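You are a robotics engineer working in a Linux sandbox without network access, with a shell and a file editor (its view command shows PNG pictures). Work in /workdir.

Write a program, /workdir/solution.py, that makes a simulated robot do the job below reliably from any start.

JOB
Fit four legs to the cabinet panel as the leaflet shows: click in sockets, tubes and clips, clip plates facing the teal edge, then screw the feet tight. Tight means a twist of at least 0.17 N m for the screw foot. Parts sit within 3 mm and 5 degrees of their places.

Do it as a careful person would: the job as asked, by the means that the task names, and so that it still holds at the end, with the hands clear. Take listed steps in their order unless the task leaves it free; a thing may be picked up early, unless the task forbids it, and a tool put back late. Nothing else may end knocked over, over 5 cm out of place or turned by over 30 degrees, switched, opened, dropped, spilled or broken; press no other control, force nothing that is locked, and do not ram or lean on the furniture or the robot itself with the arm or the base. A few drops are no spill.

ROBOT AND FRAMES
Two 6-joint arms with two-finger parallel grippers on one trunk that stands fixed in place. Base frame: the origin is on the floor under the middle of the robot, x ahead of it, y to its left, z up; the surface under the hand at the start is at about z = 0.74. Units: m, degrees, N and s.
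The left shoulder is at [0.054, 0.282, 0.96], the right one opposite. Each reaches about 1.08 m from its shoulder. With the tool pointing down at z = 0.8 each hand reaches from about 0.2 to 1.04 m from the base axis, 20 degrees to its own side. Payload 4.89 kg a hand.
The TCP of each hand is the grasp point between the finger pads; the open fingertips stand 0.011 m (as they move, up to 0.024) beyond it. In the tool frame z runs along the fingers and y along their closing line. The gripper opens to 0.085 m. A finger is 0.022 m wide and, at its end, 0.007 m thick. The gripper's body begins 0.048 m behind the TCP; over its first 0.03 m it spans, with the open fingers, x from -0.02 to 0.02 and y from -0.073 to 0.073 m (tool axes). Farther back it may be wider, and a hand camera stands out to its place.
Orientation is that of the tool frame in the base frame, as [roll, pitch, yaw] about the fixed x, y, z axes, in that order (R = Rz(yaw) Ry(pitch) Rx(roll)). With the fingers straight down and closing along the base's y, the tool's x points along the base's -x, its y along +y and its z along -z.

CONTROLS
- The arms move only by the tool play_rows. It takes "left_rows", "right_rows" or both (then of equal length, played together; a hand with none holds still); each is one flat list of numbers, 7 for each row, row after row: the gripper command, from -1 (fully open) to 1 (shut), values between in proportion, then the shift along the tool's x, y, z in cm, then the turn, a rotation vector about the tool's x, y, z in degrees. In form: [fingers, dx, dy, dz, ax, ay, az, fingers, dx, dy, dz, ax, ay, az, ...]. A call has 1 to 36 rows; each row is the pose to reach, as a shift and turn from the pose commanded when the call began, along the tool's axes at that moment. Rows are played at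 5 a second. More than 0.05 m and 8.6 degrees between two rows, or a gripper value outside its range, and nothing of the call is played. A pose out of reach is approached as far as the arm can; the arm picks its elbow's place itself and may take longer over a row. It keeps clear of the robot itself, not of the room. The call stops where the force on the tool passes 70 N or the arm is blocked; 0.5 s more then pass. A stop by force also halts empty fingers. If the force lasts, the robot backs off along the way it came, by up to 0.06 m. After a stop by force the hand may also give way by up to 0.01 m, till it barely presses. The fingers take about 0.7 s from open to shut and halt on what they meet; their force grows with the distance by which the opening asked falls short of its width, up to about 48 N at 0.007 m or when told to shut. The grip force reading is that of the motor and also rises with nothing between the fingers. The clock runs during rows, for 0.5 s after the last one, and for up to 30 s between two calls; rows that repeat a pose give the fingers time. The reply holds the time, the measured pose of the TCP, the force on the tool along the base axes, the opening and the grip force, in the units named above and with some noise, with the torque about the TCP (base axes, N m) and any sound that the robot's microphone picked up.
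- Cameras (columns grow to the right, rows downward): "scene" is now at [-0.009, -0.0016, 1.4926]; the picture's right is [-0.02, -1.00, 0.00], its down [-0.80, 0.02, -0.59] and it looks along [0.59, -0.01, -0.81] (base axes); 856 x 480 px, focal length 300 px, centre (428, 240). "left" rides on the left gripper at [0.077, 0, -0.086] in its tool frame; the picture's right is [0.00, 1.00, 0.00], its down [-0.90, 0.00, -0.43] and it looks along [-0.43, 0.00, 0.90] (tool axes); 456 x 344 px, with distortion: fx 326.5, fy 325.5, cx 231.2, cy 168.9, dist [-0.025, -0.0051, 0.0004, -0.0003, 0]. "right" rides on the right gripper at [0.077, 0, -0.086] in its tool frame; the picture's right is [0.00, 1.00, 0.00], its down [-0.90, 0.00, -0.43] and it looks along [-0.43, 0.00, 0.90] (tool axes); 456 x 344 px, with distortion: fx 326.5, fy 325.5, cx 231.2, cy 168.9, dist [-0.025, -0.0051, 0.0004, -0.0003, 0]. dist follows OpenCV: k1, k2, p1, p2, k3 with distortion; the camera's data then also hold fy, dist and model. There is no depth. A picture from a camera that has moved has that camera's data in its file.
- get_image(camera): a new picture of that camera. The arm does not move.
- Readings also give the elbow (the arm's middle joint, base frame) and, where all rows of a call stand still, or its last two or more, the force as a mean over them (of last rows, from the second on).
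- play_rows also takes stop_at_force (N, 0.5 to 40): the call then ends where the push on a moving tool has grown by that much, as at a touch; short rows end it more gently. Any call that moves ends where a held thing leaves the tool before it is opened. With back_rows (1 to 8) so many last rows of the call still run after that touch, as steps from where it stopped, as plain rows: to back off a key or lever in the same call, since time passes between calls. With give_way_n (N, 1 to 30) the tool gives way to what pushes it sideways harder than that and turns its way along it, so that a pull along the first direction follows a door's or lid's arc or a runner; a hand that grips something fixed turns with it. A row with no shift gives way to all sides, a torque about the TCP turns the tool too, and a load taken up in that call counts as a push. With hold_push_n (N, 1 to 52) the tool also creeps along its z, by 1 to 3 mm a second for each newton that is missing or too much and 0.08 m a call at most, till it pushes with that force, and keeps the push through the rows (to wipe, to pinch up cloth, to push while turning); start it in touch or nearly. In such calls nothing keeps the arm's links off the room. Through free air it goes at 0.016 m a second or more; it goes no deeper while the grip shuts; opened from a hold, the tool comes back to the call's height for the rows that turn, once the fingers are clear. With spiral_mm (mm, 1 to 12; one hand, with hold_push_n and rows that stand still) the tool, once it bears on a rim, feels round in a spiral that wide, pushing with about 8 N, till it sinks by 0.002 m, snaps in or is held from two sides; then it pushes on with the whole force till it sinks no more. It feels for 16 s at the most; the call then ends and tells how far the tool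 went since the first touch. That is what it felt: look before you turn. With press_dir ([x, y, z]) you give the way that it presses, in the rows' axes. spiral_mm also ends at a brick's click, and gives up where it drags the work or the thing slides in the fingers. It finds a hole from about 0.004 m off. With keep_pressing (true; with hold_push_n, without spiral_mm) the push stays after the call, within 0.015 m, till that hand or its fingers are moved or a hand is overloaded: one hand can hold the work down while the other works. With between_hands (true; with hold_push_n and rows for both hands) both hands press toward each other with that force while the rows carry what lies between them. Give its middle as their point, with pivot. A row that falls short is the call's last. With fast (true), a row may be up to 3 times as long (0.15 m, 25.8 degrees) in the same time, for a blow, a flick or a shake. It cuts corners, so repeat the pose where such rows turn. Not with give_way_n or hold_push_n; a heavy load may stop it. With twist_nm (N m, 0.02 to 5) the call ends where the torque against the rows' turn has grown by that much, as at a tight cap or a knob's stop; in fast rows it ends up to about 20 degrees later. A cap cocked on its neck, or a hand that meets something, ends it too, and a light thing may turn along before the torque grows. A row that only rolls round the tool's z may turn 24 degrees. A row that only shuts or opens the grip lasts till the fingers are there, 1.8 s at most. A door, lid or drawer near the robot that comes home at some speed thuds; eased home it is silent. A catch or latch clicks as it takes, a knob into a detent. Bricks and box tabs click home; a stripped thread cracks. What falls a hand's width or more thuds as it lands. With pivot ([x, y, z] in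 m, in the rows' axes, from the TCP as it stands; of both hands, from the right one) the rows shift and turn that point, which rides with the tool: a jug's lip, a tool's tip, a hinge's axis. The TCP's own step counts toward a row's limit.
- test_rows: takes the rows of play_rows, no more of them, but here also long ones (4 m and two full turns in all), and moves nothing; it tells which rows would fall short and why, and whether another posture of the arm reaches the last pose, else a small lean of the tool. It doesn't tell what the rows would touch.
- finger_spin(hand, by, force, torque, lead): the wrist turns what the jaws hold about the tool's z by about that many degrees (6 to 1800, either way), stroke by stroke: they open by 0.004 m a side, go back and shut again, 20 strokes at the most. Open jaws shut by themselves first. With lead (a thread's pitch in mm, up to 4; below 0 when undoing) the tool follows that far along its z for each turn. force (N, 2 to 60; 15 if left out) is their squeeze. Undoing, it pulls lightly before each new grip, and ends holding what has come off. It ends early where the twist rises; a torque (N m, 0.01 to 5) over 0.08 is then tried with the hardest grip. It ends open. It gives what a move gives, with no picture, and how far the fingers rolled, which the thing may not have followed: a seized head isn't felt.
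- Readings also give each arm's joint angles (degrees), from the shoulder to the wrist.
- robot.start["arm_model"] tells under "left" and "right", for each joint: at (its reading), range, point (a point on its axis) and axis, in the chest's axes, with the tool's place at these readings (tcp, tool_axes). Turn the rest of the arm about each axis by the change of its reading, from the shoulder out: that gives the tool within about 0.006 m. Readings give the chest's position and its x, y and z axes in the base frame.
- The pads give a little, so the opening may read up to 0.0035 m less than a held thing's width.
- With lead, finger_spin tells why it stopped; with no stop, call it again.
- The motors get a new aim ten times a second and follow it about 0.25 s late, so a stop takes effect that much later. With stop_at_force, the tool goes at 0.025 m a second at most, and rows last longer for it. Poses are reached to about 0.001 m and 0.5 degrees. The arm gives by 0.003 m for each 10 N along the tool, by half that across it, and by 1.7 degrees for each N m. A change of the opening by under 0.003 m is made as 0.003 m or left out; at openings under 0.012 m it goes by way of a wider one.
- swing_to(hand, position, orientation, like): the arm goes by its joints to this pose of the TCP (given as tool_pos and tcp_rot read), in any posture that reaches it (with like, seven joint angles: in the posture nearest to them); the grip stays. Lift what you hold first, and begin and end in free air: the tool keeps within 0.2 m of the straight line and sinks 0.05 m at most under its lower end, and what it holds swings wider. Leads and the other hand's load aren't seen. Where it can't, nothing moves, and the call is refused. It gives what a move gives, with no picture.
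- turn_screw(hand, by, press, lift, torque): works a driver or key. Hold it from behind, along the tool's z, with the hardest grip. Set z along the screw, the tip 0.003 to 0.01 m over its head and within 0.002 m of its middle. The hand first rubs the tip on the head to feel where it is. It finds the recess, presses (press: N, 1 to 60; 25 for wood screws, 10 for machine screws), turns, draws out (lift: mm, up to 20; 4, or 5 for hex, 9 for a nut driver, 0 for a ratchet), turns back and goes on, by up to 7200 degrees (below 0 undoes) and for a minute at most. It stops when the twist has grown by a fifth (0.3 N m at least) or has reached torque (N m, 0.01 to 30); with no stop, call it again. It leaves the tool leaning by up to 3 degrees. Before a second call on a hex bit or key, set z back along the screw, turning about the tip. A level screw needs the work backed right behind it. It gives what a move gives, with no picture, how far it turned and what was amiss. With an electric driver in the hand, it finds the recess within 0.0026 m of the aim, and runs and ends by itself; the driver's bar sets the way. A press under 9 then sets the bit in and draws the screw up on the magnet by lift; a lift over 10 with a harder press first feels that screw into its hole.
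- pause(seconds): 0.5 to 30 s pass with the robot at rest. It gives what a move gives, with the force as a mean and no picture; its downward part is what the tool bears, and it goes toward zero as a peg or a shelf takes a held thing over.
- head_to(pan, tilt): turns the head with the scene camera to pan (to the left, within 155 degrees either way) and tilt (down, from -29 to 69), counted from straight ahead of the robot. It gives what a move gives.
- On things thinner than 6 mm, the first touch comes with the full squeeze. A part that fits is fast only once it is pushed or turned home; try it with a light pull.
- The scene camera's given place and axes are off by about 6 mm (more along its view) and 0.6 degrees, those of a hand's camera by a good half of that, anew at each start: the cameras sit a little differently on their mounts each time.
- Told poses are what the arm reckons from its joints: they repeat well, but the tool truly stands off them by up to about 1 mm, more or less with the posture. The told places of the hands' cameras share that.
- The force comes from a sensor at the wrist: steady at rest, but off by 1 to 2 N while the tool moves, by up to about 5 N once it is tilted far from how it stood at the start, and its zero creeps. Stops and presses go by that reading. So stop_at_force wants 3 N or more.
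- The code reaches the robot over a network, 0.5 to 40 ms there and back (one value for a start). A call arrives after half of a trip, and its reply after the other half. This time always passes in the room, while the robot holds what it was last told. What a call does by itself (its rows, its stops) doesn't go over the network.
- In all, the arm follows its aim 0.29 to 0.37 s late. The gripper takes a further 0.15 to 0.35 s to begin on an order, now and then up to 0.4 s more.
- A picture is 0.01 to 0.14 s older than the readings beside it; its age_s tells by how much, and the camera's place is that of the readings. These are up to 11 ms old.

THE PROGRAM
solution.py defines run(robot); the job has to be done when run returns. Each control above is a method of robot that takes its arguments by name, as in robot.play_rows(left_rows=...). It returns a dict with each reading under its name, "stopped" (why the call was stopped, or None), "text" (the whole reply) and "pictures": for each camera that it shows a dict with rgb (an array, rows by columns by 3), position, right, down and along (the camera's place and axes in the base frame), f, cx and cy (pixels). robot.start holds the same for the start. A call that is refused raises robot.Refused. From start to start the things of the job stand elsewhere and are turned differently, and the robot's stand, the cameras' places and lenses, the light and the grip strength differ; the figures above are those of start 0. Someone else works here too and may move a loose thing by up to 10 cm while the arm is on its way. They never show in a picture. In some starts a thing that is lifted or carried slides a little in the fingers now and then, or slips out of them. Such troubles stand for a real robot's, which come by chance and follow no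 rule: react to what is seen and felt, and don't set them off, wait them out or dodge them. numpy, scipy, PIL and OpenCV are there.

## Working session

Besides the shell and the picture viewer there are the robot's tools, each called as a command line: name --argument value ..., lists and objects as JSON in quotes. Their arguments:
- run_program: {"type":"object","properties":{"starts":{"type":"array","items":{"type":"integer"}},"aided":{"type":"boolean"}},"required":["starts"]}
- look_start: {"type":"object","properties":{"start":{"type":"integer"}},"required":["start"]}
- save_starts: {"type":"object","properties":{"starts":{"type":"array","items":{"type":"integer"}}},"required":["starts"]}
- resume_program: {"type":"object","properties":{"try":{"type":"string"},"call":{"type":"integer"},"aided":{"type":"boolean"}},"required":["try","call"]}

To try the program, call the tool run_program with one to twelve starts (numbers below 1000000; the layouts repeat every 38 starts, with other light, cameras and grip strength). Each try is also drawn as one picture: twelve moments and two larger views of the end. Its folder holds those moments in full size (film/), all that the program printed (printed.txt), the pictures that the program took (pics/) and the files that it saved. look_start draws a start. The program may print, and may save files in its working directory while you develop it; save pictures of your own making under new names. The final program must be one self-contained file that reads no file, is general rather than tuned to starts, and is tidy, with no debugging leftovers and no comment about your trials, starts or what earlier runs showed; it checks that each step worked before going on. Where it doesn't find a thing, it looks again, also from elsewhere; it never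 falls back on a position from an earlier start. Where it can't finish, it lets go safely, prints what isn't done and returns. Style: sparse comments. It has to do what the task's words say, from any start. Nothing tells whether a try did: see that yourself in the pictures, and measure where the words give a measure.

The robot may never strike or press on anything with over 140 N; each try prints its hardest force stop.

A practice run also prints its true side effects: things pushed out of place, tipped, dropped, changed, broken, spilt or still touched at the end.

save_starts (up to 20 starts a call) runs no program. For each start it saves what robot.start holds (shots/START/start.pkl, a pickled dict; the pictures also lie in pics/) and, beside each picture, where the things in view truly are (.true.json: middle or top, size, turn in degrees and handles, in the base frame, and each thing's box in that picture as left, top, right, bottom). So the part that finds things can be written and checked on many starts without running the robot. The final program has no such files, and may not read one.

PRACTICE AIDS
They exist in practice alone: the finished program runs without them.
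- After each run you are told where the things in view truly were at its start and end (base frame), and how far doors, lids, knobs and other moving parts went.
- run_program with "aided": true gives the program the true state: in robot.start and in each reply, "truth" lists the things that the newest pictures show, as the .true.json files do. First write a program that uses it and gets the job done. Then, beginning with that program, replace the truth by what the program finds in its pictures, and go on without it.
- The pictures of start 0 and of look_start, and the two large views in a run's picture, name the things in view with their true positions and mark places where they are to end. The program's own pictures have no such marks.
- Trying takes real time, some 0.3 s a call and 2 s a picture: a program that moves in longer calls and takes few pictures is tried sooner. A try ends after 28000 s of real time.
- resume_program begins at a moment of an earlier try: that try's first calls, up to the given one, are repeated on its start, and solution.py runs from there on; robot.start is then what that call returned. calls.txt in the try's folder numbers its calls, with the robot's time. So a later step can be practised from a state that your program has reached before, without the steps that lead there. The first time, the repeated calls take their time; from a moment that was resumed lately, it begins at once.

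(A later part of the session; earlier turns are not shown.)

```bash
cd /workdir; cat src/c_vision.py src/d_parts.py
```

```text
from b_shapes import *  # DEV


def sample(image, pixels):
    pixels = np.asarray(pixels, np.float32)
    rows = pixels.reshape(-1, pixels.shape[-2], 2)
    return cv2.remap(image, rows, None, cv2.INTER_LINEAR, borderMode=cv2.BORDER_REPLICATE).reshape(pixels.shape[:-1])


def fill_hull(image, pixels, value):
    hull = cv2.convexHull(np.round(np.clip(pixels, -3000, 3000) * 16).astype(np.int32))
    cv2.fillConvexPoly(image, hull, value, shift=4)


def camera_pose(picture):
    axes = np.array([picture["right"], picture["down"], picture["along"]], float).T
    return np.array(picture["position"], float), Rotation.from_matrix(axes).as_matrix()


class View:
    """A picture, the pose of its camera, and how much each pixel looks like each material."""

    def __init__(self, picture, neutral=0.0, pose=None):
        rgb = picture["rgb"].astype(np.float32)
        self.focal = np.array([picture["f"], picture.get("fy", picture["f"])])
        self.centre = np.array([picture["cx"], picture["cy"]])
        self.dist = np.array(picture.get("dist", np.zeros(5)), float)
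        self.told = self.position, self.axes = pose or camera_pose(picture)
        self.size = np.array(rgb.shape[1::-1])
        self.gray = cv2.GaussianBlur(rgb.mean(2), (0, 0), 0.7)
        log = np.log(cv2.GaussianBlur(rgb, (0, 0), 1.0) + 4)
        self.blue = log[..., 2] - (log[..., 0] + log[..., 1]) / 2
        self.green = log[..., 1] - log[..., 0]
        self.neutral, self.tones, self.ridges = neutral, {}, None
        self.picture = picture  # DEV
        self.clear = np.ones(self.gray.shape, np.uint8)

    def correct(self, fix):
        self.position, self.axes = self.told[0] + self.told[1] @ fix[:3], self.told[1] @ turn(fix[3:6])

    def halved(self):
        """The view at half the resolution, for things close to the lens."""
        view = copy.copy(self)
        view.full = self  # DEV
        view.gray, view.blue, view.green, clear = (cv2.resize(image, None, fx=0.5, fy=0.5, interpolation=cv2.INTER_AREA)
                                                   for image in (self.gray, self.blue, self.green, self.clear * 255))
        view.clear, view.tones, view.ridges = clear // 255, {}, None
        view.focal, view.centre, view.size = self.focal / 2, self.centre / 2 - 0.25, self.size // 2
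        return view

    def cover(self, lumps, margin=2):
        mask = np.zeros_like(self.clear)
        for lump in lumps:
            lump = lump[(lump - self.position) @ self.axes[:, 2] > 0.005]
            if len(lump):
                fill_hull(mask, self.project(lump), 1)
        self.clear = self.clear & (1 - cv2.dilate(mask, np.ones((2 * margin + 1,) * 2, np.uint8)))

    def project(self, points):
        c = (np.asarray(points) - self.position) @ self.axes
        n = np.clip(c[..., :2] / np.maximum(c[..., 2:], 1e-3), -3, 3)
        k1, k2, p1, p2, k3 = self.dist
        x, y = n[..., 0], n[..., 1]
        r = np.minimum(x * x + y * y, 1.5)
        gain = 1 + r * (k1 + r * (k2 + r * k3))
        bent = np.stack([x * gain + 2 * p1 * x * y + p2 * (r + 2 * x * x),
                         y * gain + 2 * p2 * x * y + p1 * (r + 2 * y * y)], -1)
        return bent * self.focal + self.centre

    def on_level(self, pixels, z):
        n = ((np.asarray(pixels, float) - self.centre) / self.focal).reshape(-1, 1, 2)
        n = cv2.undistortPoints(n, np.eye(3), self.dist).reshape(-1, 2)
        rays = np.c_[n, np.ones(len(n))] @ self.axes.T
        return self.position + rays * (z - self.position[2]) / np.minimum(rays[:, 2:], -1e-3)

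    def shows(self, pixels, margin=2):
        inside = ((pixels >= margin) & (pixels <= self.size - 1 - margin)).all(-1)
        at = np.clip(pixels + 0.5, 0, self.size - 1).astype(int)
        return inside & (self.clear[at[..., 1], at[..., 0]] > 0)

    def tone(self, name):
        """From -1 to 1: how much each pixel looks dark, blue, yellow or like wood."""
        if name not in self.tones:
            blue = self.blue - self.neutral
            wood = (blue < -0.2) & (self.gray > 55) & (self.clear > 0)
            level = np.median(self.gray[wood]) if wood.mean() > 0.03 else 0.6 * np.percentile(self.gray, 80)
            gray = self.gray / level
            if name == "wood":
                tone = np.tanh((-0.17 - blue) / 0.06)
            elif name == "yellow":
                tone = np.minimum(np.tanh((-0.62 - blue) / 0.12), np.tanh((self.green - 0.36 * blue - 0.03) / 0.06))
            elif name == "dark":
                tone = np.tanh((0.72 + np.clip(blue + 0.12, -0.3, 0) * 1.3 - gray) / 0.1)
            else:
                tone = np.tanh((blue - 0.026) / 0.02)
                tone = np.where(blue > -0.1, np.maximum(tone, np.clip((0.8 - gray) * 6, -1, 0.1)), tone)
                tone = np.minimum(tone, np.clip((gray - 0.55) * 6, -0.3, 1))
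            self.tones[name] = tone.astype(np.float32)
        return self.tones[name]


def find_holes(view):
    """Middles of the round holes in bright surfaces, taken at the panel's level."""
    size = int(view.focal[0] * 0.028 / (view.position[2] - PANEL_TOP)) | 1
    ground = cv2.morphologyEx(view.gray, cv2.MORPH_CLOSE, np.ones((size, size), np.uint8))
    mask = (view.gray < 0.72 * ground) & (ground > 0.6 * np.percentile(ground, 97))
    _, _, stats, middles = cv2.connectedComponentsWithStats(mask.astype(np.uint8))
    spokes, radii, found = circle(1, 0, 24), np.arange(0.004, 0.012, 0.0001), []
    design = np.c_[spokes[:, :2], np.ones(24)]
    for area, middle in zip(stats[1:, 4], middles[1:]):
        at = view.on_level([middle], PANEL_TOP)[0]
        rim = view.project(at + 0.008 * spokes)
        if not view.shows(rim, 4).all() or not 0.5 < area / (cv2.contourArea(rim.astype(np.float32)) + 1e-6) < 1.7:
            continue
        for _ in range(2):
            profile = sample(view.gray, view.project(at + spokes[:, None] * radii[:, None]))
            r = radii[ndimage.gaussian_filter1d(profile, 6, axis=1, order=1).argmax(1)]
            fit = np.linalg.lstsq(design, r, rcond=None)[0]
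            at = at + [fit[0], fit[1], 0]
        if np.std(r - design @ fit) < 0.0002 + 0.4 * np.linalg.norm(view.position - at) / view.focal[0]:
            found.append(at)
    return np.array(found).reshape(-1, 3)


def fit_flat(model, seen):
    """The shift and yaw that lay the model's points on the seen ones."""
    a, b = (model - model.mean(0))[:, :2] @ [1, 1j], (seen - seen.mean(0))[:, :2] @ [1, 1j]
    yaw = np.degrees(np.angle(np.vdot(a, b)))
    return seen.mean(0) - yawed(yaw) @ model.mean(0), yaw


def find_panel(view):
    """Middle and yaw (but for a half turn) of the panel's pattern of holes, or None."""
    holes, best = find_holes(view), (0.008, None)
    for a, b in itertools.permutations(holes, 2):
        if abs(np.linalg.norm(a - b) - np.linalg.norm(HOLES[0] - HOLES[2])) < 0.015:
            p, yaw = fit_flat(HOLES[[0, 2]], np.array([a, b]))
            gaps = np.linalg.norm((p + HOLES @ yawed(yaw).T)[:, None] - holes, axis=2)
            if gaps.min(1).max() < best[0]:
                best = gaps.min(1).max(), fit_flat(HOLES, holes[gaps.argmin(1)])
    return best[1]


def calibrate(views, p, yaw):
    """A hand camera's offset from its told pose, and the panel's pose, from the holes in several views."""
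    sights = []
    for view in views:
        for hole in find_holes(view):
            gaps = np.linalg.norm(p + HOLES @ yawed(yaw).T - hole, axis=1)
            if gaps.min() < 0.035:
                sights.append((view, gaps.argmin(), view.project(hole)))

    def misses(x):
        holes = [x[6], x[7], PANEL_TOP] + HOLES @ yawed(x[8]).T
        for view in views:
            view.correct(x)
        return np.concatenate([view.project(holes[k]) - at for view, k, at in sights] + [x[:3] * 20, x[3:6] * 0.2])

    if len(sights) < 8:
        return None
    fit = least_squares(misses, [0] * 6 + [p[0], p[1], yaw], loss="soft_l1", f_scale=0.3,
                        x_scale=[0.001] * 3 + [0.1] * 3 + [0.001, 0.001, 0.1])
    if np.median(np.abs(misses(fit.x))) > 0.5:
        return None
    return fit.x[:6], np.array([*fit.x[6:8], PANEL_TOP]), fit.x[8]


def panel_tint(view, p, yaw):
    at = view.project(p + grid(np.linspace(-0.08, 0.08, 9), np.linspace(-0.06, 0.06, 9), [0]) @ yawed(yaw).T)
    return float(np.median(sample(view.blue, at)[view.shows(at)])) + 0.028


def tealness(views, p, yaw):
    """How much greener than the panel the long edge on the side of the panel's -y is."""
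    total = 0.0
    for view in views:
        strip = grid(np.linspace(-0.13, 0.13, 27), np.linspace(-0.13, -0.118, 13), [0]).reshape(27, 13, 3)
        at = view.project(p + strip @ yawed(yaw).T)
        green, seen = sample(view.green, at), view.shows(at).all(1)
        total += np.clip(green.max(1) - green[:, -1] - 0.04, 0, 0.2)[seen].sum()
    return total


def mean_tone(views, name, points, maps=None):
    total, count = 0.0, 0.0
    for k, view in enumerate(views):
        at = view.project(points)
        seen = view.shows(at)
        total, count = total + seen * sample(maps[k] if maps else view.tone(name), at), count + seen
    return total / np.maximum(count, 1), count


def match_furniture(views, points, woody, xs, ys, yaws):
    """The place and yaw at which the points look most like wood where they should, and least elsewhere."""
    def best(places, yaws):
        scores = [mean_tone(views, "wood", places[:, None] + points @ yawed(yaw).T)[0] @ woody for yaw in yaws]
        j, i = np.unravel_index(np.argmax(scores), (len(yaws), len(places)))
        return places[i], yaws[j], scores[j][i] / len(points)

    p, yaw, score = best(grid(xs, ys, [TABLE]), yaws)
    for step in (0.008, 0.003, 0.001):
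        near = np.arange(-2, 3)
        p, yaw, score = best(p + grid(near * step, near * step, [0]), yaw + near * step * 300)
    return p, yaw, score


def outline_points(low, high, z, count):
    xs, ys = np.linspace(low[0], high[0], count), np.linspace(low[1], high[1], count)
    return np.vstack([grid(xs, ys[[0, -1]], [z]), grid(xs[[0, -1]], ys[1:-1], [z])])


BOARD = [((-0.145, -0.13, 0), (0.145, 0.13, 0.012)), ((-0.095, -0.1, 0), (-0.045, 0.1, 0.026)),
         ((0.075, -0.1, 0), (0.125, 0.1, 0.036))]


def find_board(views, xs, ys, yaws):
    points, woody = [], []
    for (low, high), sign in zip(BOARD, (-1, 1, 1)):
        for inset in (0.004, 0.012, -0.004, -0.012):
            points.append(outline_points(np.add(low, inset), np.subtract(high, inset), high[2], 5))
            woody += [sign * np.sign(inset)] * len(points[-1])
    return match_furniture(views, np.vstack(points), np.array(woody), xs, ys, yaws)


def find_leaflet(views, xs, ys):
    face = lambda sides, zs: grid([0], sides, zs) @ np.array([[1, 0, 0], [0, 1, 0], [0.364, 0, 1]]) - [0.096, 0, 0]
    paper = np.vstack([face(np.linspace(-0.2, 0.2, 15), [0.008, 0.025]), face([-0.2, 0.2], np.arange(0.04, 0.13, 0.02))])
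    wood = np.vstack([grid([-0.104, -0.12], np.linspace(-0.2, 0.2, 15), [0]), face([-0.225, 0.225], np.arange(0, 0.13, 0.02))])
    woody = np.r_[-np.ones(len(paper)), np.ones(len(wood))]
    return match_furniture(views, np.vstack([paper, wood]), woody, xs, ys, np.arange(-24, 25, 4))


def match_panel(views, p, yaw):
    """The panel's pose by its outline, up to some way from where it stood."""
    inside = grid(np.linspace(-0.14, 0.14, 9), np.linspace(-0.108, 0.108, 7), [0.018])
    outside = outline_points((-0.163, -0.137), (0.163, 0.13), 0.009, 14)
    near = np.arange(-0.13, 0.131, 0.013)
    p, yaw, score = match_furniture(views, np.vstack([inside, outside]), np.r_[-np.ones(len(inside)), np.ones(len(outside))],
                                    p[0] + near, p[1] + near, yaw + np.arange(-40, 41, 5))
    return np.array([*p[:2], PANEL_TOP]), yaw, score
from c_vision import *  # DEV

PAR = {SOCKET: 0.6, TUBE: 0.51, CLIP: 0.68, FOOT: 0.6}


def silhouette(shape, pixels, size):
    mask = np.zeros(size[::-1], np.uint8)
    for lump in np.split(pixels, shape.cuts):
        fill_hull(mask, lump, 1)
    return mask


def attitudes(shape):
    if shape is CLIP:
        return [yawed(a) @ turn([0, tilt, 0]) @ yawed(spin) for a in range(0, 360, 15)
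                for tilt, spin in ((0, 0), (90, 0), (90, 70), (90, 180))]
    tilts = {SOCKET: (28, 57, 85, 110, 150), TUBE: (55, 76, 90, 104), FOOT: (30, 58, 90, 122, 155)}[shape]
    return [np.eye(3), turn([0, 180, 0])] + [yawed(a) @ turn([0, tilt, 0]) for tilt in tilts
                                             for a in np.arange(0, 360, 10 if shape is TUBE else 360 / 24 if 40 < tilt < 140 else 24)]


def edge_maps(view):
    """For each of eight directions, how near each pixel is to an edge that faces that way."""
    if view.ridges is None:
        gray = np.log(cv2.GaussianBlur(view.gray, (0, 0), 0.8) + 30)
        gx, gy = (cv2.Sobel(gray, cv2.CV_32F, *order) / 4 for order in ((1, 0), (0, 1)))
        size, angle = np.hypot(gx, gy) + 1e-6, np.arctan2(gy, gx)
        at = np.stack(np.meshgrid(*map(np.arange, view.size)), -1)
        step = np.stack([gx, gy], -1) / size[..., None]
        crest = (size >= sample(size, at + step)) & (size >= sample(size, at - step))
        strength = np.clip((size - 0.015) / 0.06, 0, 1) * crest * view.clear
        view.ridges = [strength * np.cos(angle - k * np.pi / 8) ** 8 for k in range(8)]
    return view.ridges


def propose(shape, views, spot, span, height, keep=4):
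    """Poses near a spot, resting on the ground, at which the shape's edges and tone match the views best."""
    cell, near = 0.0015, np.arange(-span, span + 1e-6, 0.002)
    levels = np.arange(TABLE + 0.008, TABLE + 0.075, 0.002)
    places = grid(spot[0] + near, spot[1] + near, levels)
    wide = np.arange(-25, len(near) + 25) * 0.002 - span
    relief = height(spot + grid(wide, wide, [0])).reshape(len(wide), -1)
    reliefs = np.stack([ndimage.minimum_filter(relief, 7), ndimage.maximum_filter(relief, 7)])
    reliefs = sliding_window_view(reliefs, (len(near),) * 2, (1, 2))
    inner, slack = int(1.3 * shape.size / cell), int((span + 0.02) / cell)
    patches = []
    for view in views:
        middle, scale = view.project(spot), view.focal[0] * cell / ((spot - view.position) @ view.axes[:, 2])
        if scale > 0 and view.shows(middle):
            cut = lambda image: cv2.warpAffine(
                image.astype(np.float32), np.c_[np.eye(2) * scale, middle - (inner + slack) * scale],
                (2 * (inner + slack) + 1,) * 2, flags=cv2.INTER_LINEAR | cv2.WARP_INVERSE_MAP)
            spread = np.ones((2 * int(scale / 2 + 0.5) + 1,) * 2, np.uint8)
            maps = [cv2.GaussianBlur(cut(cv2.dilate(image.astype(np.float32), spread)), (0, 0), 1.0) for image in edge_maps(view)]
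            maps = np.array(maps + [0.1 * cut(view.tone(shape.tone) * view.clear)])
            at = np.clip((view.project(places) - middle) / scale + slack + 0.5, 0, 2 * slack).astype(int)
            patches.append((view, scale, sliding_window_view(maps, (2 * slack + 1,) * 2, (1, 2)), at[:, 1] * (2 * slack + 1) + at[:, 0]))
    found = []
    for R in attitudes(shape) if patches else ():
        hull = shape.hull @ R.T
        i, j = np.round(hull[:, :2].T / 0.002).astype(int) + 25
        rests = reliefs[:, i, j] - hull[:, 2, None, None]
        racked = shape.cuts[0] if shape.tone == "dark" and R[2, 2] > 0.99 else 0
        low = np.maximum(rests[0, racked:].max(0), TABLE - hull[:, 2].min())
        allowed = np.flatnonzero((levels > low[..., None] - 0.004) & (levels < rests[1].max(0)[..., None] + 0.004))
        p, total = np.array([*spot[:2], np.median(low)]), 0.0
        for view, scale, windows, at in patches:
            points, side, _ = shape.edges((view.position - p) @ R, 2)
            points = p + points @ R.T
            pixels = view.project(np.vstack([[p], points, points + 0.001 * side @ R.T]))
            edge, out = np.split(pixels[1:] - pixels[0], 2)
            facing = np.round(np.arctan2(*(out - edge).T[::-1]) * 8 / np.pi).astype(int) % 8
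            x, y = np.clip(np.stack([edge, 0.7 * edge]) / scale + inner + 0.5, 0, 2 * inner).astype(int).transpose(2, 0, 1)
            match = windows[facing, y[0], x[0]].sum(0) / (len(edge) + 10) + windows[8, y[1, ::3], x[1, ::3]].mean(0)
            total = total + match.ravel()[at[allowed]]
        if len(allowed):
            found.append(Part(shape, places[allowed[total.argmax()]], R, total.max() / len(patches)))
    found.sort(key=lambda part: -part.score)
    chosen = []
    for part in found:
        wanted = len(chosen) < keep or abs(part.axis[2]) > 0.99 and shape is not CLIP
        if wanted and all(twist_between(part, other) > 22 for other in chosen):
            chosen.append(part)
    return chosen


def twist_between(a, b):
    tilt = angle_between(a.axis, b.axis)
    return max(min(tilt, 180 - tilt), angle_between(a.R[:, 0], b.R[:, 0])) if a.shape is CLIP else tilt


def edge_profiles(part, view, offsets):
    """The part's visible edge points, their normals in the picture, and the edge strength along these."""
    points, side, kind = part.shape.edges((view.position - part.p) @ part.R)
    points, side = part.placed(points), side @ part.R.T
    at = view.project(points)
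    seen = view.shows(at, 3) & (points[:, 2] > part.floor)
    points, at, kind = points[seen], at[seen], kind[seen]
    normal = unit(view.project(points + 0.0005 * side[seen]) - at)
    if not len(points):
        return points, normal, np.zeros((0, len(offsets))), kind
    line = at[:, None] + offsets[:, None] * normal[:, None]
    along = normal[:, None, ::-1] * [1, -1]

    def beside(image, s):
        return sum(sample(image, line + s * normal[:, None] + t * along) for t in (-1, 1)) / 2

    ahead, behind = beside(view.gray, 1), beside(view.gray, -1)
    level = (ahead + behind) / 2
    scale = level.mean(1, keepdims=True) + 30
    rise = (ahead - behind) / scale
    tint = (beside(view.blue, 1) - beside(view.blue, -1)) * np.clip(level / 80, 0, 1) ** 2
    if part.shape.tone == "dark":
        border = np.maximum(rise, -0.3 * rise)
    elif part.shape.tone == "blue":
        border = 0.6 * np.abs(rise) + np.clip(-2 * tint, 0, 0.3)
    else:
        border = 0.4 * np.abs(rise) + np.maximum(0.5 * tint, 0)
    strength = np.where(kind[:, None] == OUTLINE, border, np.abs(rise))
    if part.shape in (SOCKET, TUBE):
        strength[kind == MARK] = np.maximum(rise, -0.3 * rise)[kind == MARK]
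    elif part.shape is FOOT and MARK in kind:
        a, b = ((beside(view.gray, s) - beside(view.gray, 0)) / scale for s in (2, -2))
        thin = 2.5 * np.maximum(np.minimum(a, b), 0) + 1.5 * np.maximum(-np.maximum(a, b), 0)
        strength[kind == MARK] = thin[kind == MARK]
    return points, normal, strength, kind


def refine(part, views, reaches=(0.004, 0.003, 0.002, 0.0012), hold=None):
    """Moves the part's edges onto the pictures' edges; hold(part) gives further equations on the step."""
    for reach in reaches:
        rows, misses, weights = [], [], []
        for view in views:
            depth = np.linalg.norm(part.p - view.position) / view.focal[0]
            width = max(1.5, reach / depth)
            offsets = np.arange(-int(3 * width), int(3 * width) + 1) * 0.5
            points, normal, strength, kind = edge_profiles(part, view, offsets)
            if len(points) < 5:
                continue
            peak = (strength[:, 1:-1] >= strength[:, :-2]) & (strength[:, 1:-1] > strength[:, 2:])
            k = (np.sqrt(np.abs(strength[:, 1:-1])) * peak * np.exp(-0.5 * (offsets[1:-1] / width) ** 2)).argmax(1) + 1
            a, b, c = (strength[np.arange(len(k)), k + j] for j in (-1, 0, 1))
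            shift = offsets[k] + 0.5 * np.clip(0.5 * (a - c) / np.minimum(a - 2 * b + c, -1e-6), -0.5, 0.5)
            at = view.project(points)
            slope = np.stack([((view.project(points + 1e-4 * e) - at) * normal).sum(1) / 1e-4 for e in np.eye(3)], 1)
            rows.append(np.c_[slope, np.cross(points - part.p, slope)] * depth)
            misses.append(shift * depth)
            trust = np.clip(b / 0.12, 0, 1) ** 2 * peak.any(1) * np.where(kind == MARK, 2.5, 1)
            weights.append(trust / (0.0003 + 0.5 * depth) ** 2 / 8)
        if not rows:
            break
        J, miss, weight = np.vstack(rows), np.concatenate(misses), np.concatenate(weights)
        A, target = hold(part) if hold else (np.zeros((0, 6)), np.zeros(0))
        stiff, step = np.diag([1 / 0.01 ** 2] * 3 + [1 / 0.3 ** 2] * 3) + A.T @ A, np.zeros(6)
        for scale in (1.0, 0.5, 0.35, 0.3):
            w = weight / (1 + ((miss - J @ step) / (scale * reach)) ** 2) ** 2
            step = np.linalg.solve((J.T * w) @ J + stiff, (J.T * w) @ miss + A.T @ target)
        part = Part(part.shape, part.p + step[:3], turn(np.degrees(step[3:])) @ part.R, floor=part.floor)
    return part


def upright(part):
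    """Holds a part upright at its height."""
    rows = np.eye(6)[2:5] / [[0.0001], [0.001], [0.001]]
    return rows, np.r_[0, np.cross(part.axis, UP)[:2] / 0.001]


def level(part):
    """Holds a part's axis vertical, either way up."""
    return np.eye(6)[3:5] / 0.002, np.cross(part.axis, UP * np.sign(part.axis[2]))[:2] / 0.002


def support(part, views):
    """How well the pictures bear out the outline, inner edges, mark and tone, and how many edges are left over."""
    found, kinds, tones, left = [], [], [], []
    offsets = np.arange(-6, 7) * 0.5
    for view in views:
        points, _, strength, kind = edge_profiles(part, view, offsets)
        near, wide = strength[:, 4:9].max(1, initial=0), strength.max(1, initial=0)
        found.append(np.clip(near / np.where(kind == OUTLINE, 0.1, 0.07), 0, 1) * (near / np.maximum(wide, 1e-6)) ** 2)
        kinds.append(kind)
        if len(kind):
            hull = np.maximum(part.placed(part.shape.hull), [-np.inf, -np.inf, part.floor])
            mask = silhouette(part.shape, view.project(hull), view.size) & view.clear
            tones.append(view.tone(part.shape.tone)[mask > 0])
            rest, reach = mask.copy(), int(0.002 * view.focal[0] / np.linalg.norm(part.p - view.position)) + 1
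            for x, y in np.round(view.project(points)).astype(int):
                cv2.circle(rest, (x, y), reach, 0, -1)
            left.append(sum(ridge[rest > 0].sum() for ridge in edge_maps(view)) / np.sqrt(mask.sum() + 1) / 10)
    found, kind = np.concatenate(found), np.concatenate(kinds)
    if (kind == OUTLINE).sum() < 15:
        return np.array([0, 0, 0, -1, 1])
    shares = [(found[kind == k].sum() + 4) / ((kind == k).sum() + 8) for k in (OUTLINE, INNER, MARK)]
    return np.array([*shares, np.concatenate(tones).mean(), np.mean(left)])


def rate(part, views, ground=None):
    """Scores a part: above 0 where the pictures bear it out, and less where it floats or is sunk in the ground."""
    part.score = support(part, views) @ [0.34, 0.28, 0.24, 0.14, -0.08] - PAR[part.shape]
    if ground:
        gaps = ground(part.placed(part.shape.hull))
        racked = part.shape.tone == "dark" and part.axis[2] > 0.95
        gap = min(abs(gaps.min()), abs(gaps[part.shape.cuts[0]:].min()) if racked else 1)
        part.score += 0.03 * (abs(part.axis[2]) > 0.9995) - np.clip(12 * (gap - 0.002), 0, 0.1)
    return part


def settle(guess, views, ground):
    """The best fit from a guess; one that is nearly vertical is also tried as exactly so."""
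    parts = [refine(guess, views, hold=level)] if abs(guess.axis[2]) > 0.99 else []
    parts.append(refine(parts[0], views, (0.002, 0.0012)) if parts else refine(guess, views))
    return max((rate(part, views, ground) for part in parts), key=lambda part: part.score)


def identify(tone, views, spot, world):
    """The likely parts at a spot, the best first."""
    guesses = [part for shape in SHAPES if shape.tone == tone
               for part in propose(shape, views, spot, 0.024 if shape is CLIP else 0.018, world.height)]
    return sorted((settle(guess, views, world.ground) for guess in guesses), key=lambda part: -part.score)


def spots_of(tone, levels, views, xs, ys, known):
    """Places at these heights where the views agree on a tone outside the known parts, the strongest first."""
    maps = []
    for view in views:
        image = np.maximum(view.tone(tone), 0) * view.clear
        for part in known:
            if view.shows(view.project(part.p), -60):
                image *= 1 - silhouette(part.shape, view.project(part.placed(1.1 * part.shape.hull)), view.size)
        maps.append(cv2.GaussianBlur(image, (0, 0), 0.007 * view.focal[0] / (view.position[2] - TABLE)))
    points = grid(xs, ys, TABLE + np.array(levels)).reshape(len(xs), -1, 3)
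    value, count = mean_tone(views, tone, points, maps)
    value = (value * count / (count + 0.3) * (count > 1)).reshape(len(xs), len(ys), -1)
    value = cv2.GaussianBlur(value.max(2), (0, 0), 1.2)
    peaks = np.argwhere((value == ndimage.maximum_filter(value, 7)) & (value > 0.17))
    return [np.array([xs[i], ys[j], TABLE + 0.03]) for i, j in sorted(peaks, key=lambda ij: -value[tuple(ij)])]
```

```bash
cd /workdir; cat src/e_world.py src/f_arm.py
```

```text
from d_parts import *  # DEV

PANEL = ((-0.15, -0.1245, -0.018), (0.15, 0.1175, 0))
SEAT = {SOCKET: TABLE + 0.025, TUBE: TABLE + 0.061, CLIP: TABLE + 0.066, FOOT: TABLE + 0.098}
MOUTH = {SOCKET: PANEL_TOP, TUBE: TABLE + 0.044, CLIP: TABLE + 0.099, FOOT: TABLE + 0.099}


class World:
    """What stands where. The panel's frame has the teal edge, and with it legs 0 and 1, on its -y."""

    def __init__(self):
        self.panel = self.leaflet = None
        self.boards, self.loose, self.legs = [], [], [[] for _ in HOLES]

    def hole(self, leg):
        return self.panel[0] + yawed(self.panel[1]) @ HOLES[leg]

    def seated(self, shape, leg):
        floor = TABLE + (0.076 if CLIP in self.legs[leg] else 0.045) if shape is TUBE else PANEL_TOP
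        return Part(shape, [*self.hole(leg)[:2], SEAT[shape]], yawed(self.panel[1] - 90), floor=floor)

    @property
    def fitted(self):
        return [self.seated(shape, leg) for leg, shapes in enumerate(self.legs) for shape in shapes]

    def boxes(self, points):
        """For each box of the furniture: the points from its middle, its half size and its top."""
        for (p, yaw), boxes in [(self.panel, [PANEL])] + [(board, BOARD) for board in self.boards]:
            local = (points - p) @ yawed(yaw)
            for low, high in np.array(boxes):
                yield local - (low + high) / 2, (high - low) / 2, p[2] + high[2]

    def ground(self, points):
        return np.min([points[..., 2] - TABLE] + [box_distance(at, half) for at, half, _ in self.boxes(points)], 0)

    def height(self, points):
        return np.max([np.where((np.abs(at) < half)[..., :2].all(-1), top, TABLE) for at, half, top in self.boxes(points)], 0)

    def leaflet_distance(self, points):
        x, y, z = np.moveaxis((points - self.leaflet[0]) @ yawed(self.leaflet[1]), -1, 0)
        slope = np.maximum((np.abs(x) - 0.096) * 0.94 + z * 0.342, z - 0.265)
        return np.hypot(np.maximum(slope, 0), np.maximum(np.abs(y) - 0.21, 0)) - 0.012

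    def leaflet_points(self):
        x, y, z = grid([-1, 1], np.linspace(-0.21, 0.21, 15), np.linspace(0.03, 0.265, 10)).T
        return self.leaflet[0] + np.stack([x * (0.096 - 0.364 * z), y, z], 1) @ yawed(self.leaflet[1]).T

    def distance(self, points, skip=()):
        d = np.minimum(self.leaflet_distance(points), points[..., 2] - TABLE - 0.13)
        walls = np.minimum(AHEAD - points[..., 0], ASIDE - np.abs(points[..., 1]))
        low = points[..., 2] < TABLE + 0.21
        points = points[low]
        e = np.minimum(self.ground(points), self.leaflet_distance(points))
        for part in self.loose + self.fitted:
            if part not in skip:
                near = np.linalg.norm(points - part.p, axis=1) - part.shape.size < e
                e[near] = np.minimum(e[near], part.distance(points[near]))
        d[low] = e
        return np.minimum(d, walls)
from e_world import *  # DEV

SPINE = np.array([(k, t) for k, n in enumerate((8, 3, 2, 4)) for t in np.linspace(0, 1, n + 1)[1:]])
GIRTH = np.array([0.055] * 13 + [0.05, 0.045, 0.042, 0.04])


class Slipped(Trouble):
    pass


class Arm:
    """Moves one arm. Poses are (position, rotation); the load is a Part in the tool's frame."""

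    def __init__(self, cell, name):
        self.cell, self.world, self.name, self.side = cell, cell.world, name, 1 if name == "left" else -1
        start = cell.robot.start
        self.model = Kinematics(start["arm_model"][name], np.array(start["chest position"]))
        self.aim, self.width, self.load, self.gap, self.other = self.pose, OPEN, None, 0.0, None
        position, axes = camera_pose(start["pictures"][name])
        self.mount = self.aim[1].T @ (position - self.aim[0]), self.aim[1].T @ axes
        self.fix, self.neutral = np.zeros(6), 0.0

    def reading(self, name):
        return np.array(self.cell.state[f"{self.name}_{name}"], float)

    @property
    def pose(self):
        return self.reading("tool_pos"), Rotation.from_euler("xyz", self.reading("tcp_rot"), degrees=True).as_matrix()

    @property
    def joints(self):
        q = self.model.inverse(*self.aim)[0][0]
        return q + 360 * np.round((np.delete(self.reading("joint angles"), 2) - q) / 360)

    @property
    def held(self):
        return self.load.carried(*self.pose)

    def body(self, q, width, load=None):
        """Points of the hand, its load and the links at these joint angles, and their radii."""
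        p, R, joints = self.model.forward(q)
        local = hand_points(width) if load is None else np.vstack([hand_points(width), load.placed(load.shape.hull[::2])])
        spine = np.concatenate([joints, (p - 0.125 * R[:, :, 2])[:, None]], 1)
        k, t = SPINE[:, 0].astype(int), SPINE[:, 1:]
        points = np.concatenate([p[:, None] + local @ R.transpose(0, 2, 1), spine[:, k] * (1 - t) + spine[:, k + 1] * t], 1)
        return points, np.r_[np.zeros(len(local)), GIRTH]

    def distance(self, points, q, width):
        (p,), (R,), _ = self.model.forward(q)
        links = self.body(q, width)[0][0, -len(GIRTH):]
        d = np.min([np.linalg.norm(points - link, axis=-1) - radius for link, radius in zip(links, GIRTH)], 0)
        near = np.linalg.norm(points - p, axis=-1) < 0.22
        local = (points[near] - p) @ R
        d[near] = np.minimum(d[near], hand_distance(local, width))
        if self.load:
            d[near] = np.minimum(d[near], self.load.distance(local))
        return d

    def clearance(self, q, width, load=None, other=None, floor=TABLE):
        """The least gap to the room at each of these joint angles; also to the other arm, given its angles."""
        points, radii = self.body(q, width, load)
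        d = np.minimum(self.world.distance(points), points[..., 2] - floor)
        if other is not None:
            d = np.minimum(d, self.other.distance(points, other, float(self.other.reading("opening"))))
        return (d - radii).min(1)

    def rows(self, poses):
        p0, R0 = self.aim
        return [float(x) for p, R in poses for x in (1 - 2 * self.width / OPEN, *(R0.T @ (p - p0) * 100), *turn_of(R0.T @ R))]

    def call(self, rows, aim, **options):
        """Plays rows that end at the pose aim; tells whether they were stopped."""
        options = {name: value for name, value in options.items() if value is not None}
        reply = self.cell.call("play_rows", **{f"{self.name}_rows": rows}, **options)
        if self.load and "left the tool" in (reply["stopped"] or ""):
            self.cell.call("pause", seconds=1)
        p, R = self.pose
        off = np.r_[p - aim[0], turn_of(R @ aim[1].T)]
        lost = reply["stopped"] or np.linalg.norm(off[:3]) > 0.0012 or np.linalg.norm(off[3:]) > 0.6
        self.aim = (p, R) if lost else (aim[0] + 0.4 * off[:3], turn(0.4 * off[3:]) @ aim[1])
        if self.load and self.reading("opening") < min(0.012, self.gap - 0.008):
            self.cell.last_seen, shape, self.load = p, self.load.shape, None
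            raise Slipped(f"the {shape.name} slipped out of the {self.name} hand")
        return bool(reply["stopped"])

    def follow(self, poses, **options):
        while poses:
            n = next((k for k, (_, R) in enumerate(poses) if k and np.linalg.norm(turn_of(self.aim[1].T @ R)) > 170), 36)
            part, poses = poses[:min(n, 36)], poses[min(n, 36):]
            if self.call(self.rows(part), part[-1], **options):
                return True
        return False

    def line(self, p, R=None, step=0.03, **options):
        p0, R0 = self.aim
        angle = np.zeros(3) if R is None else turn_of(R @ R0.T)
        n = int(max(np.linalg.norm(p - p0) / step, np.linalg.norm(angle) / 7)) + 1
        return self.follow([(p0 + (p - p0) * t, turn(angle * t) @ R0) for t in np.r_[1:n + 1, n] / n], **options)

    def shift(self, by, **options):
        return self.line(self.aim[0] + by, **options)

    def grip(self, width):
        self.width = min(width, OPEN)
        self.follow([self.aim])

    def back_off(self, distance):
        self.shift(-distance * self.aim[1][:, 2], step=0.02)

    def release(self):
        self.load = None
        self.grip(self.gap + 0.014)

    def roll(self, angle, pitch=0.0, **options):
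        p, R = self.aim
        angles = np.linspace(0, angle, int(abs(angle) / 20) + 2)[1:]
        return self.follow([(p + pitch * a / 360 * R[:, 2], R @ yawed(a)) for a in [*angles, angle]], **options)

    def push(self, force, rows=8, **options):
        down = [float(x) for x in -self.aim[1][2]]
        self.follow([self.aim] * rows, hold_push_n=force, press_dir=down, **options)
        self.aim = self.pose

    def path(self, waypoints):
        """Joint angles through the waypoints, one row apart."""
        q = np.vstack([np.linspace(a, b, 40) for a, b in zip(waypoints, waypoints[1:])])
        p, R, _ = self.model.forward(q)
        turns = np.linalg.norm(turn_of(R[1:] @ R[:-1].transpose(0, 2, 1)), axis=1)
        time = np.r_[0, np.cumsum(np.maximum(np.linalg.norm(np.diff(p, axis=0), axis=1) / 0.043, turns / 7.6) + 1e-9)]
        at = np.linspace(0, time[-1], int(time[-1]) + 2)
        return np.stack([np.interp(at, time, column) for column in q.T], 1)

    def reachable(self, q):
        q = q[np.unique(np.linspace(0, len(q) - 1, 36).astype(int))]
        rows = np.reshape(self.rows(zip(*self.model.forward(q)[:2])), (-1, 7))
        for before, row in zip(rows[:, 4:], rows[1:, 4:]):
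            row[:] = min(row, row - 360 * unit(row), key=lambda way: np.linalg.norm(way - before))
        return "fall short" not in self.cell.robot.test_rows(**{f"{self.name}_rows": rows.ravel().tolist()})["text"]

    def route(self, p, R, then=()):
        """A clear way to a pose, from which the arm can go on through the joint angles then; or None."""
        start, other = self.joints, self.other.joints
        (goal,), (margin,) = self.model.inverse(p, R)
        width = max(self.width, float(self.reading("opening")))
        if margin < 1 or self.clearance(goal, width, self.load, other)[0] < 0.002:
            return None
        ends = self.clearance([start, goal], width, self.load, other, TABLE + 0.07)
        ways = [[]]
        for level in TABLE + np.array([0.19, 0.27, 0.42]):
            via, margin = self.model.inverse([[*at[:2], max(at[2], level)] for at in (self.aim[0], p)], [self.aim[1], R])
            home = self.model.inverse([0.42, 0.1 * self.side, level], DOWN)[0][0]
            home[5] = (start[5] + goal[5]) / 2
            up, over = ([q] if m > 1 else [] for q, m in zip(via, margin))
            ways += [up + over, up + [home] + over]
        for way in ways:
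            q = self.path([start, *way, goal])
            at = self.model.forward(q)[0]
            need = np.minimum(*(end - 0.002 + 0.2 * np.linalg.norm(at - at[k], axis=1) for end, k in zip(ends, (0, -1))))
            if (self.clearance(q, width, self.load, other, TABLE + 0.07) >= np.minimum(need, 0.025)).all():
                if self.reachable(np.vstack([q[1:], *then])):
                    return q[1:]
        return None

    def go(self, p, R, then=()):
        """Goes to a pose if there is a way; tells whether there was."""
        q = self.route(p, R, then)
        if q is None:
            return False
        poses = list(zip(*self.model.forward(q)[:2]))
        if self.follow(poses + poses[-1:]) or np.linalg.norm(self.pose[0] - p) > 0.01:
            raise Trouble(f"the {self.name} arm was stopped on its way")
        return True

    def park(self):
        for x, y, z in ((0.36, 0.74, 0.38), (0.45, 0.6, 0.42), (0.4, 0.5, 0.5)):
            q = self.model.inverse([x, y * self.side, TABLE + z], DOWN)[0][0]
            q[5] = self.joints[5].clip(-120, 120)
            (p,), (R,), _ = self.model.forward(q)
            if np.linalg.norm(p - self.aim[0]) < 0.02 or self.go(p, R):
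                return
        raise Trouble(f"the {self.name} arm finds no way aside")

    def look(self):
        picture = self.cell.robot.get_image(camera=self.name)["pictures"][self.name]
        p, R = self.pose
        view = View(picture, self.neutral, (p + R @ self.mount[0], R @ self.mount[1]))
        view.correct(self.fix)
        view.tool = p, R  # DEV
        view.cover([p + lump @ R.T for lump in hand_lumps(float(self.reading("opening")))])
        p, R = self.other.pose
        view.cover([p + corners(*box) * [1, s, 1] @ R.T for box in hand_boxes(float(self.other.reading("opening")))[:2] for s in (1, -1)
                    if np.linalg.norm(p - view.position) < 0.4])
        return view

    def look_at(self, target, distance, ray=None, yaws=(), apart=(), high=0.08):
        """A view of the target along about that ray, with the tool at about one of these yaws, unlike the views apart."""
        leans = [np.eye(3)] + [turn(lean * heading(a)) for lean in (11, 22, 33) for a in range(0, 360, 30)]
        R = np.array([yawed(a) @ lean @ DOWN for a in range(0, 360, 15) for lean in leans])
        rays = R @ unit(self.mount[1] @ [0, -high, 1])
        p = target - distance * rays - R @ self.mount[0]
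        q, margin = self.model.inverse(p, R)
        cost = np.abs(q - self.joints).max(1) / 60 + np.maximum(15 - margin, 0) / 5
        cost += np.degrees(np.arccos(np.minimum(rays @ unit(-UP if ray is None else ray), 1))) / (40 if ray is None else 3)
        if yaws:
            cost += 10 * np.min([1 + R[:, :, 0] @ heading(yaw) for yaw in yaws], 0)
        for view in apart:
            cost += np.maximum(38 - np.degrees(np.arccos(np.minimum(rays @ unit(target - view.position), 1))), 0) / 4
        sight = target - rays[:, None] * np.linspace(0.06, distance, 8)[:, None]
        cost += 200 * np.maximum(0.02 - self.world.distance(sight).min(1), 0)
        order = [k for k in np.argsort(cost) if margin[k] > 3 and rays[k, 2] < -0.8][:150]
        if order:
            room = self.clearance(q[order], self.width, self.load, other=self.other.joints)
            for k in np.array(order)[room > 0.025][:12]:
                if self.go(p[k], R[k]):
                    view = self.look()
                    view.cover([self.held.placed(self.load.shape.hull)] if self.load else [], 4)
                    return view
        return None
```

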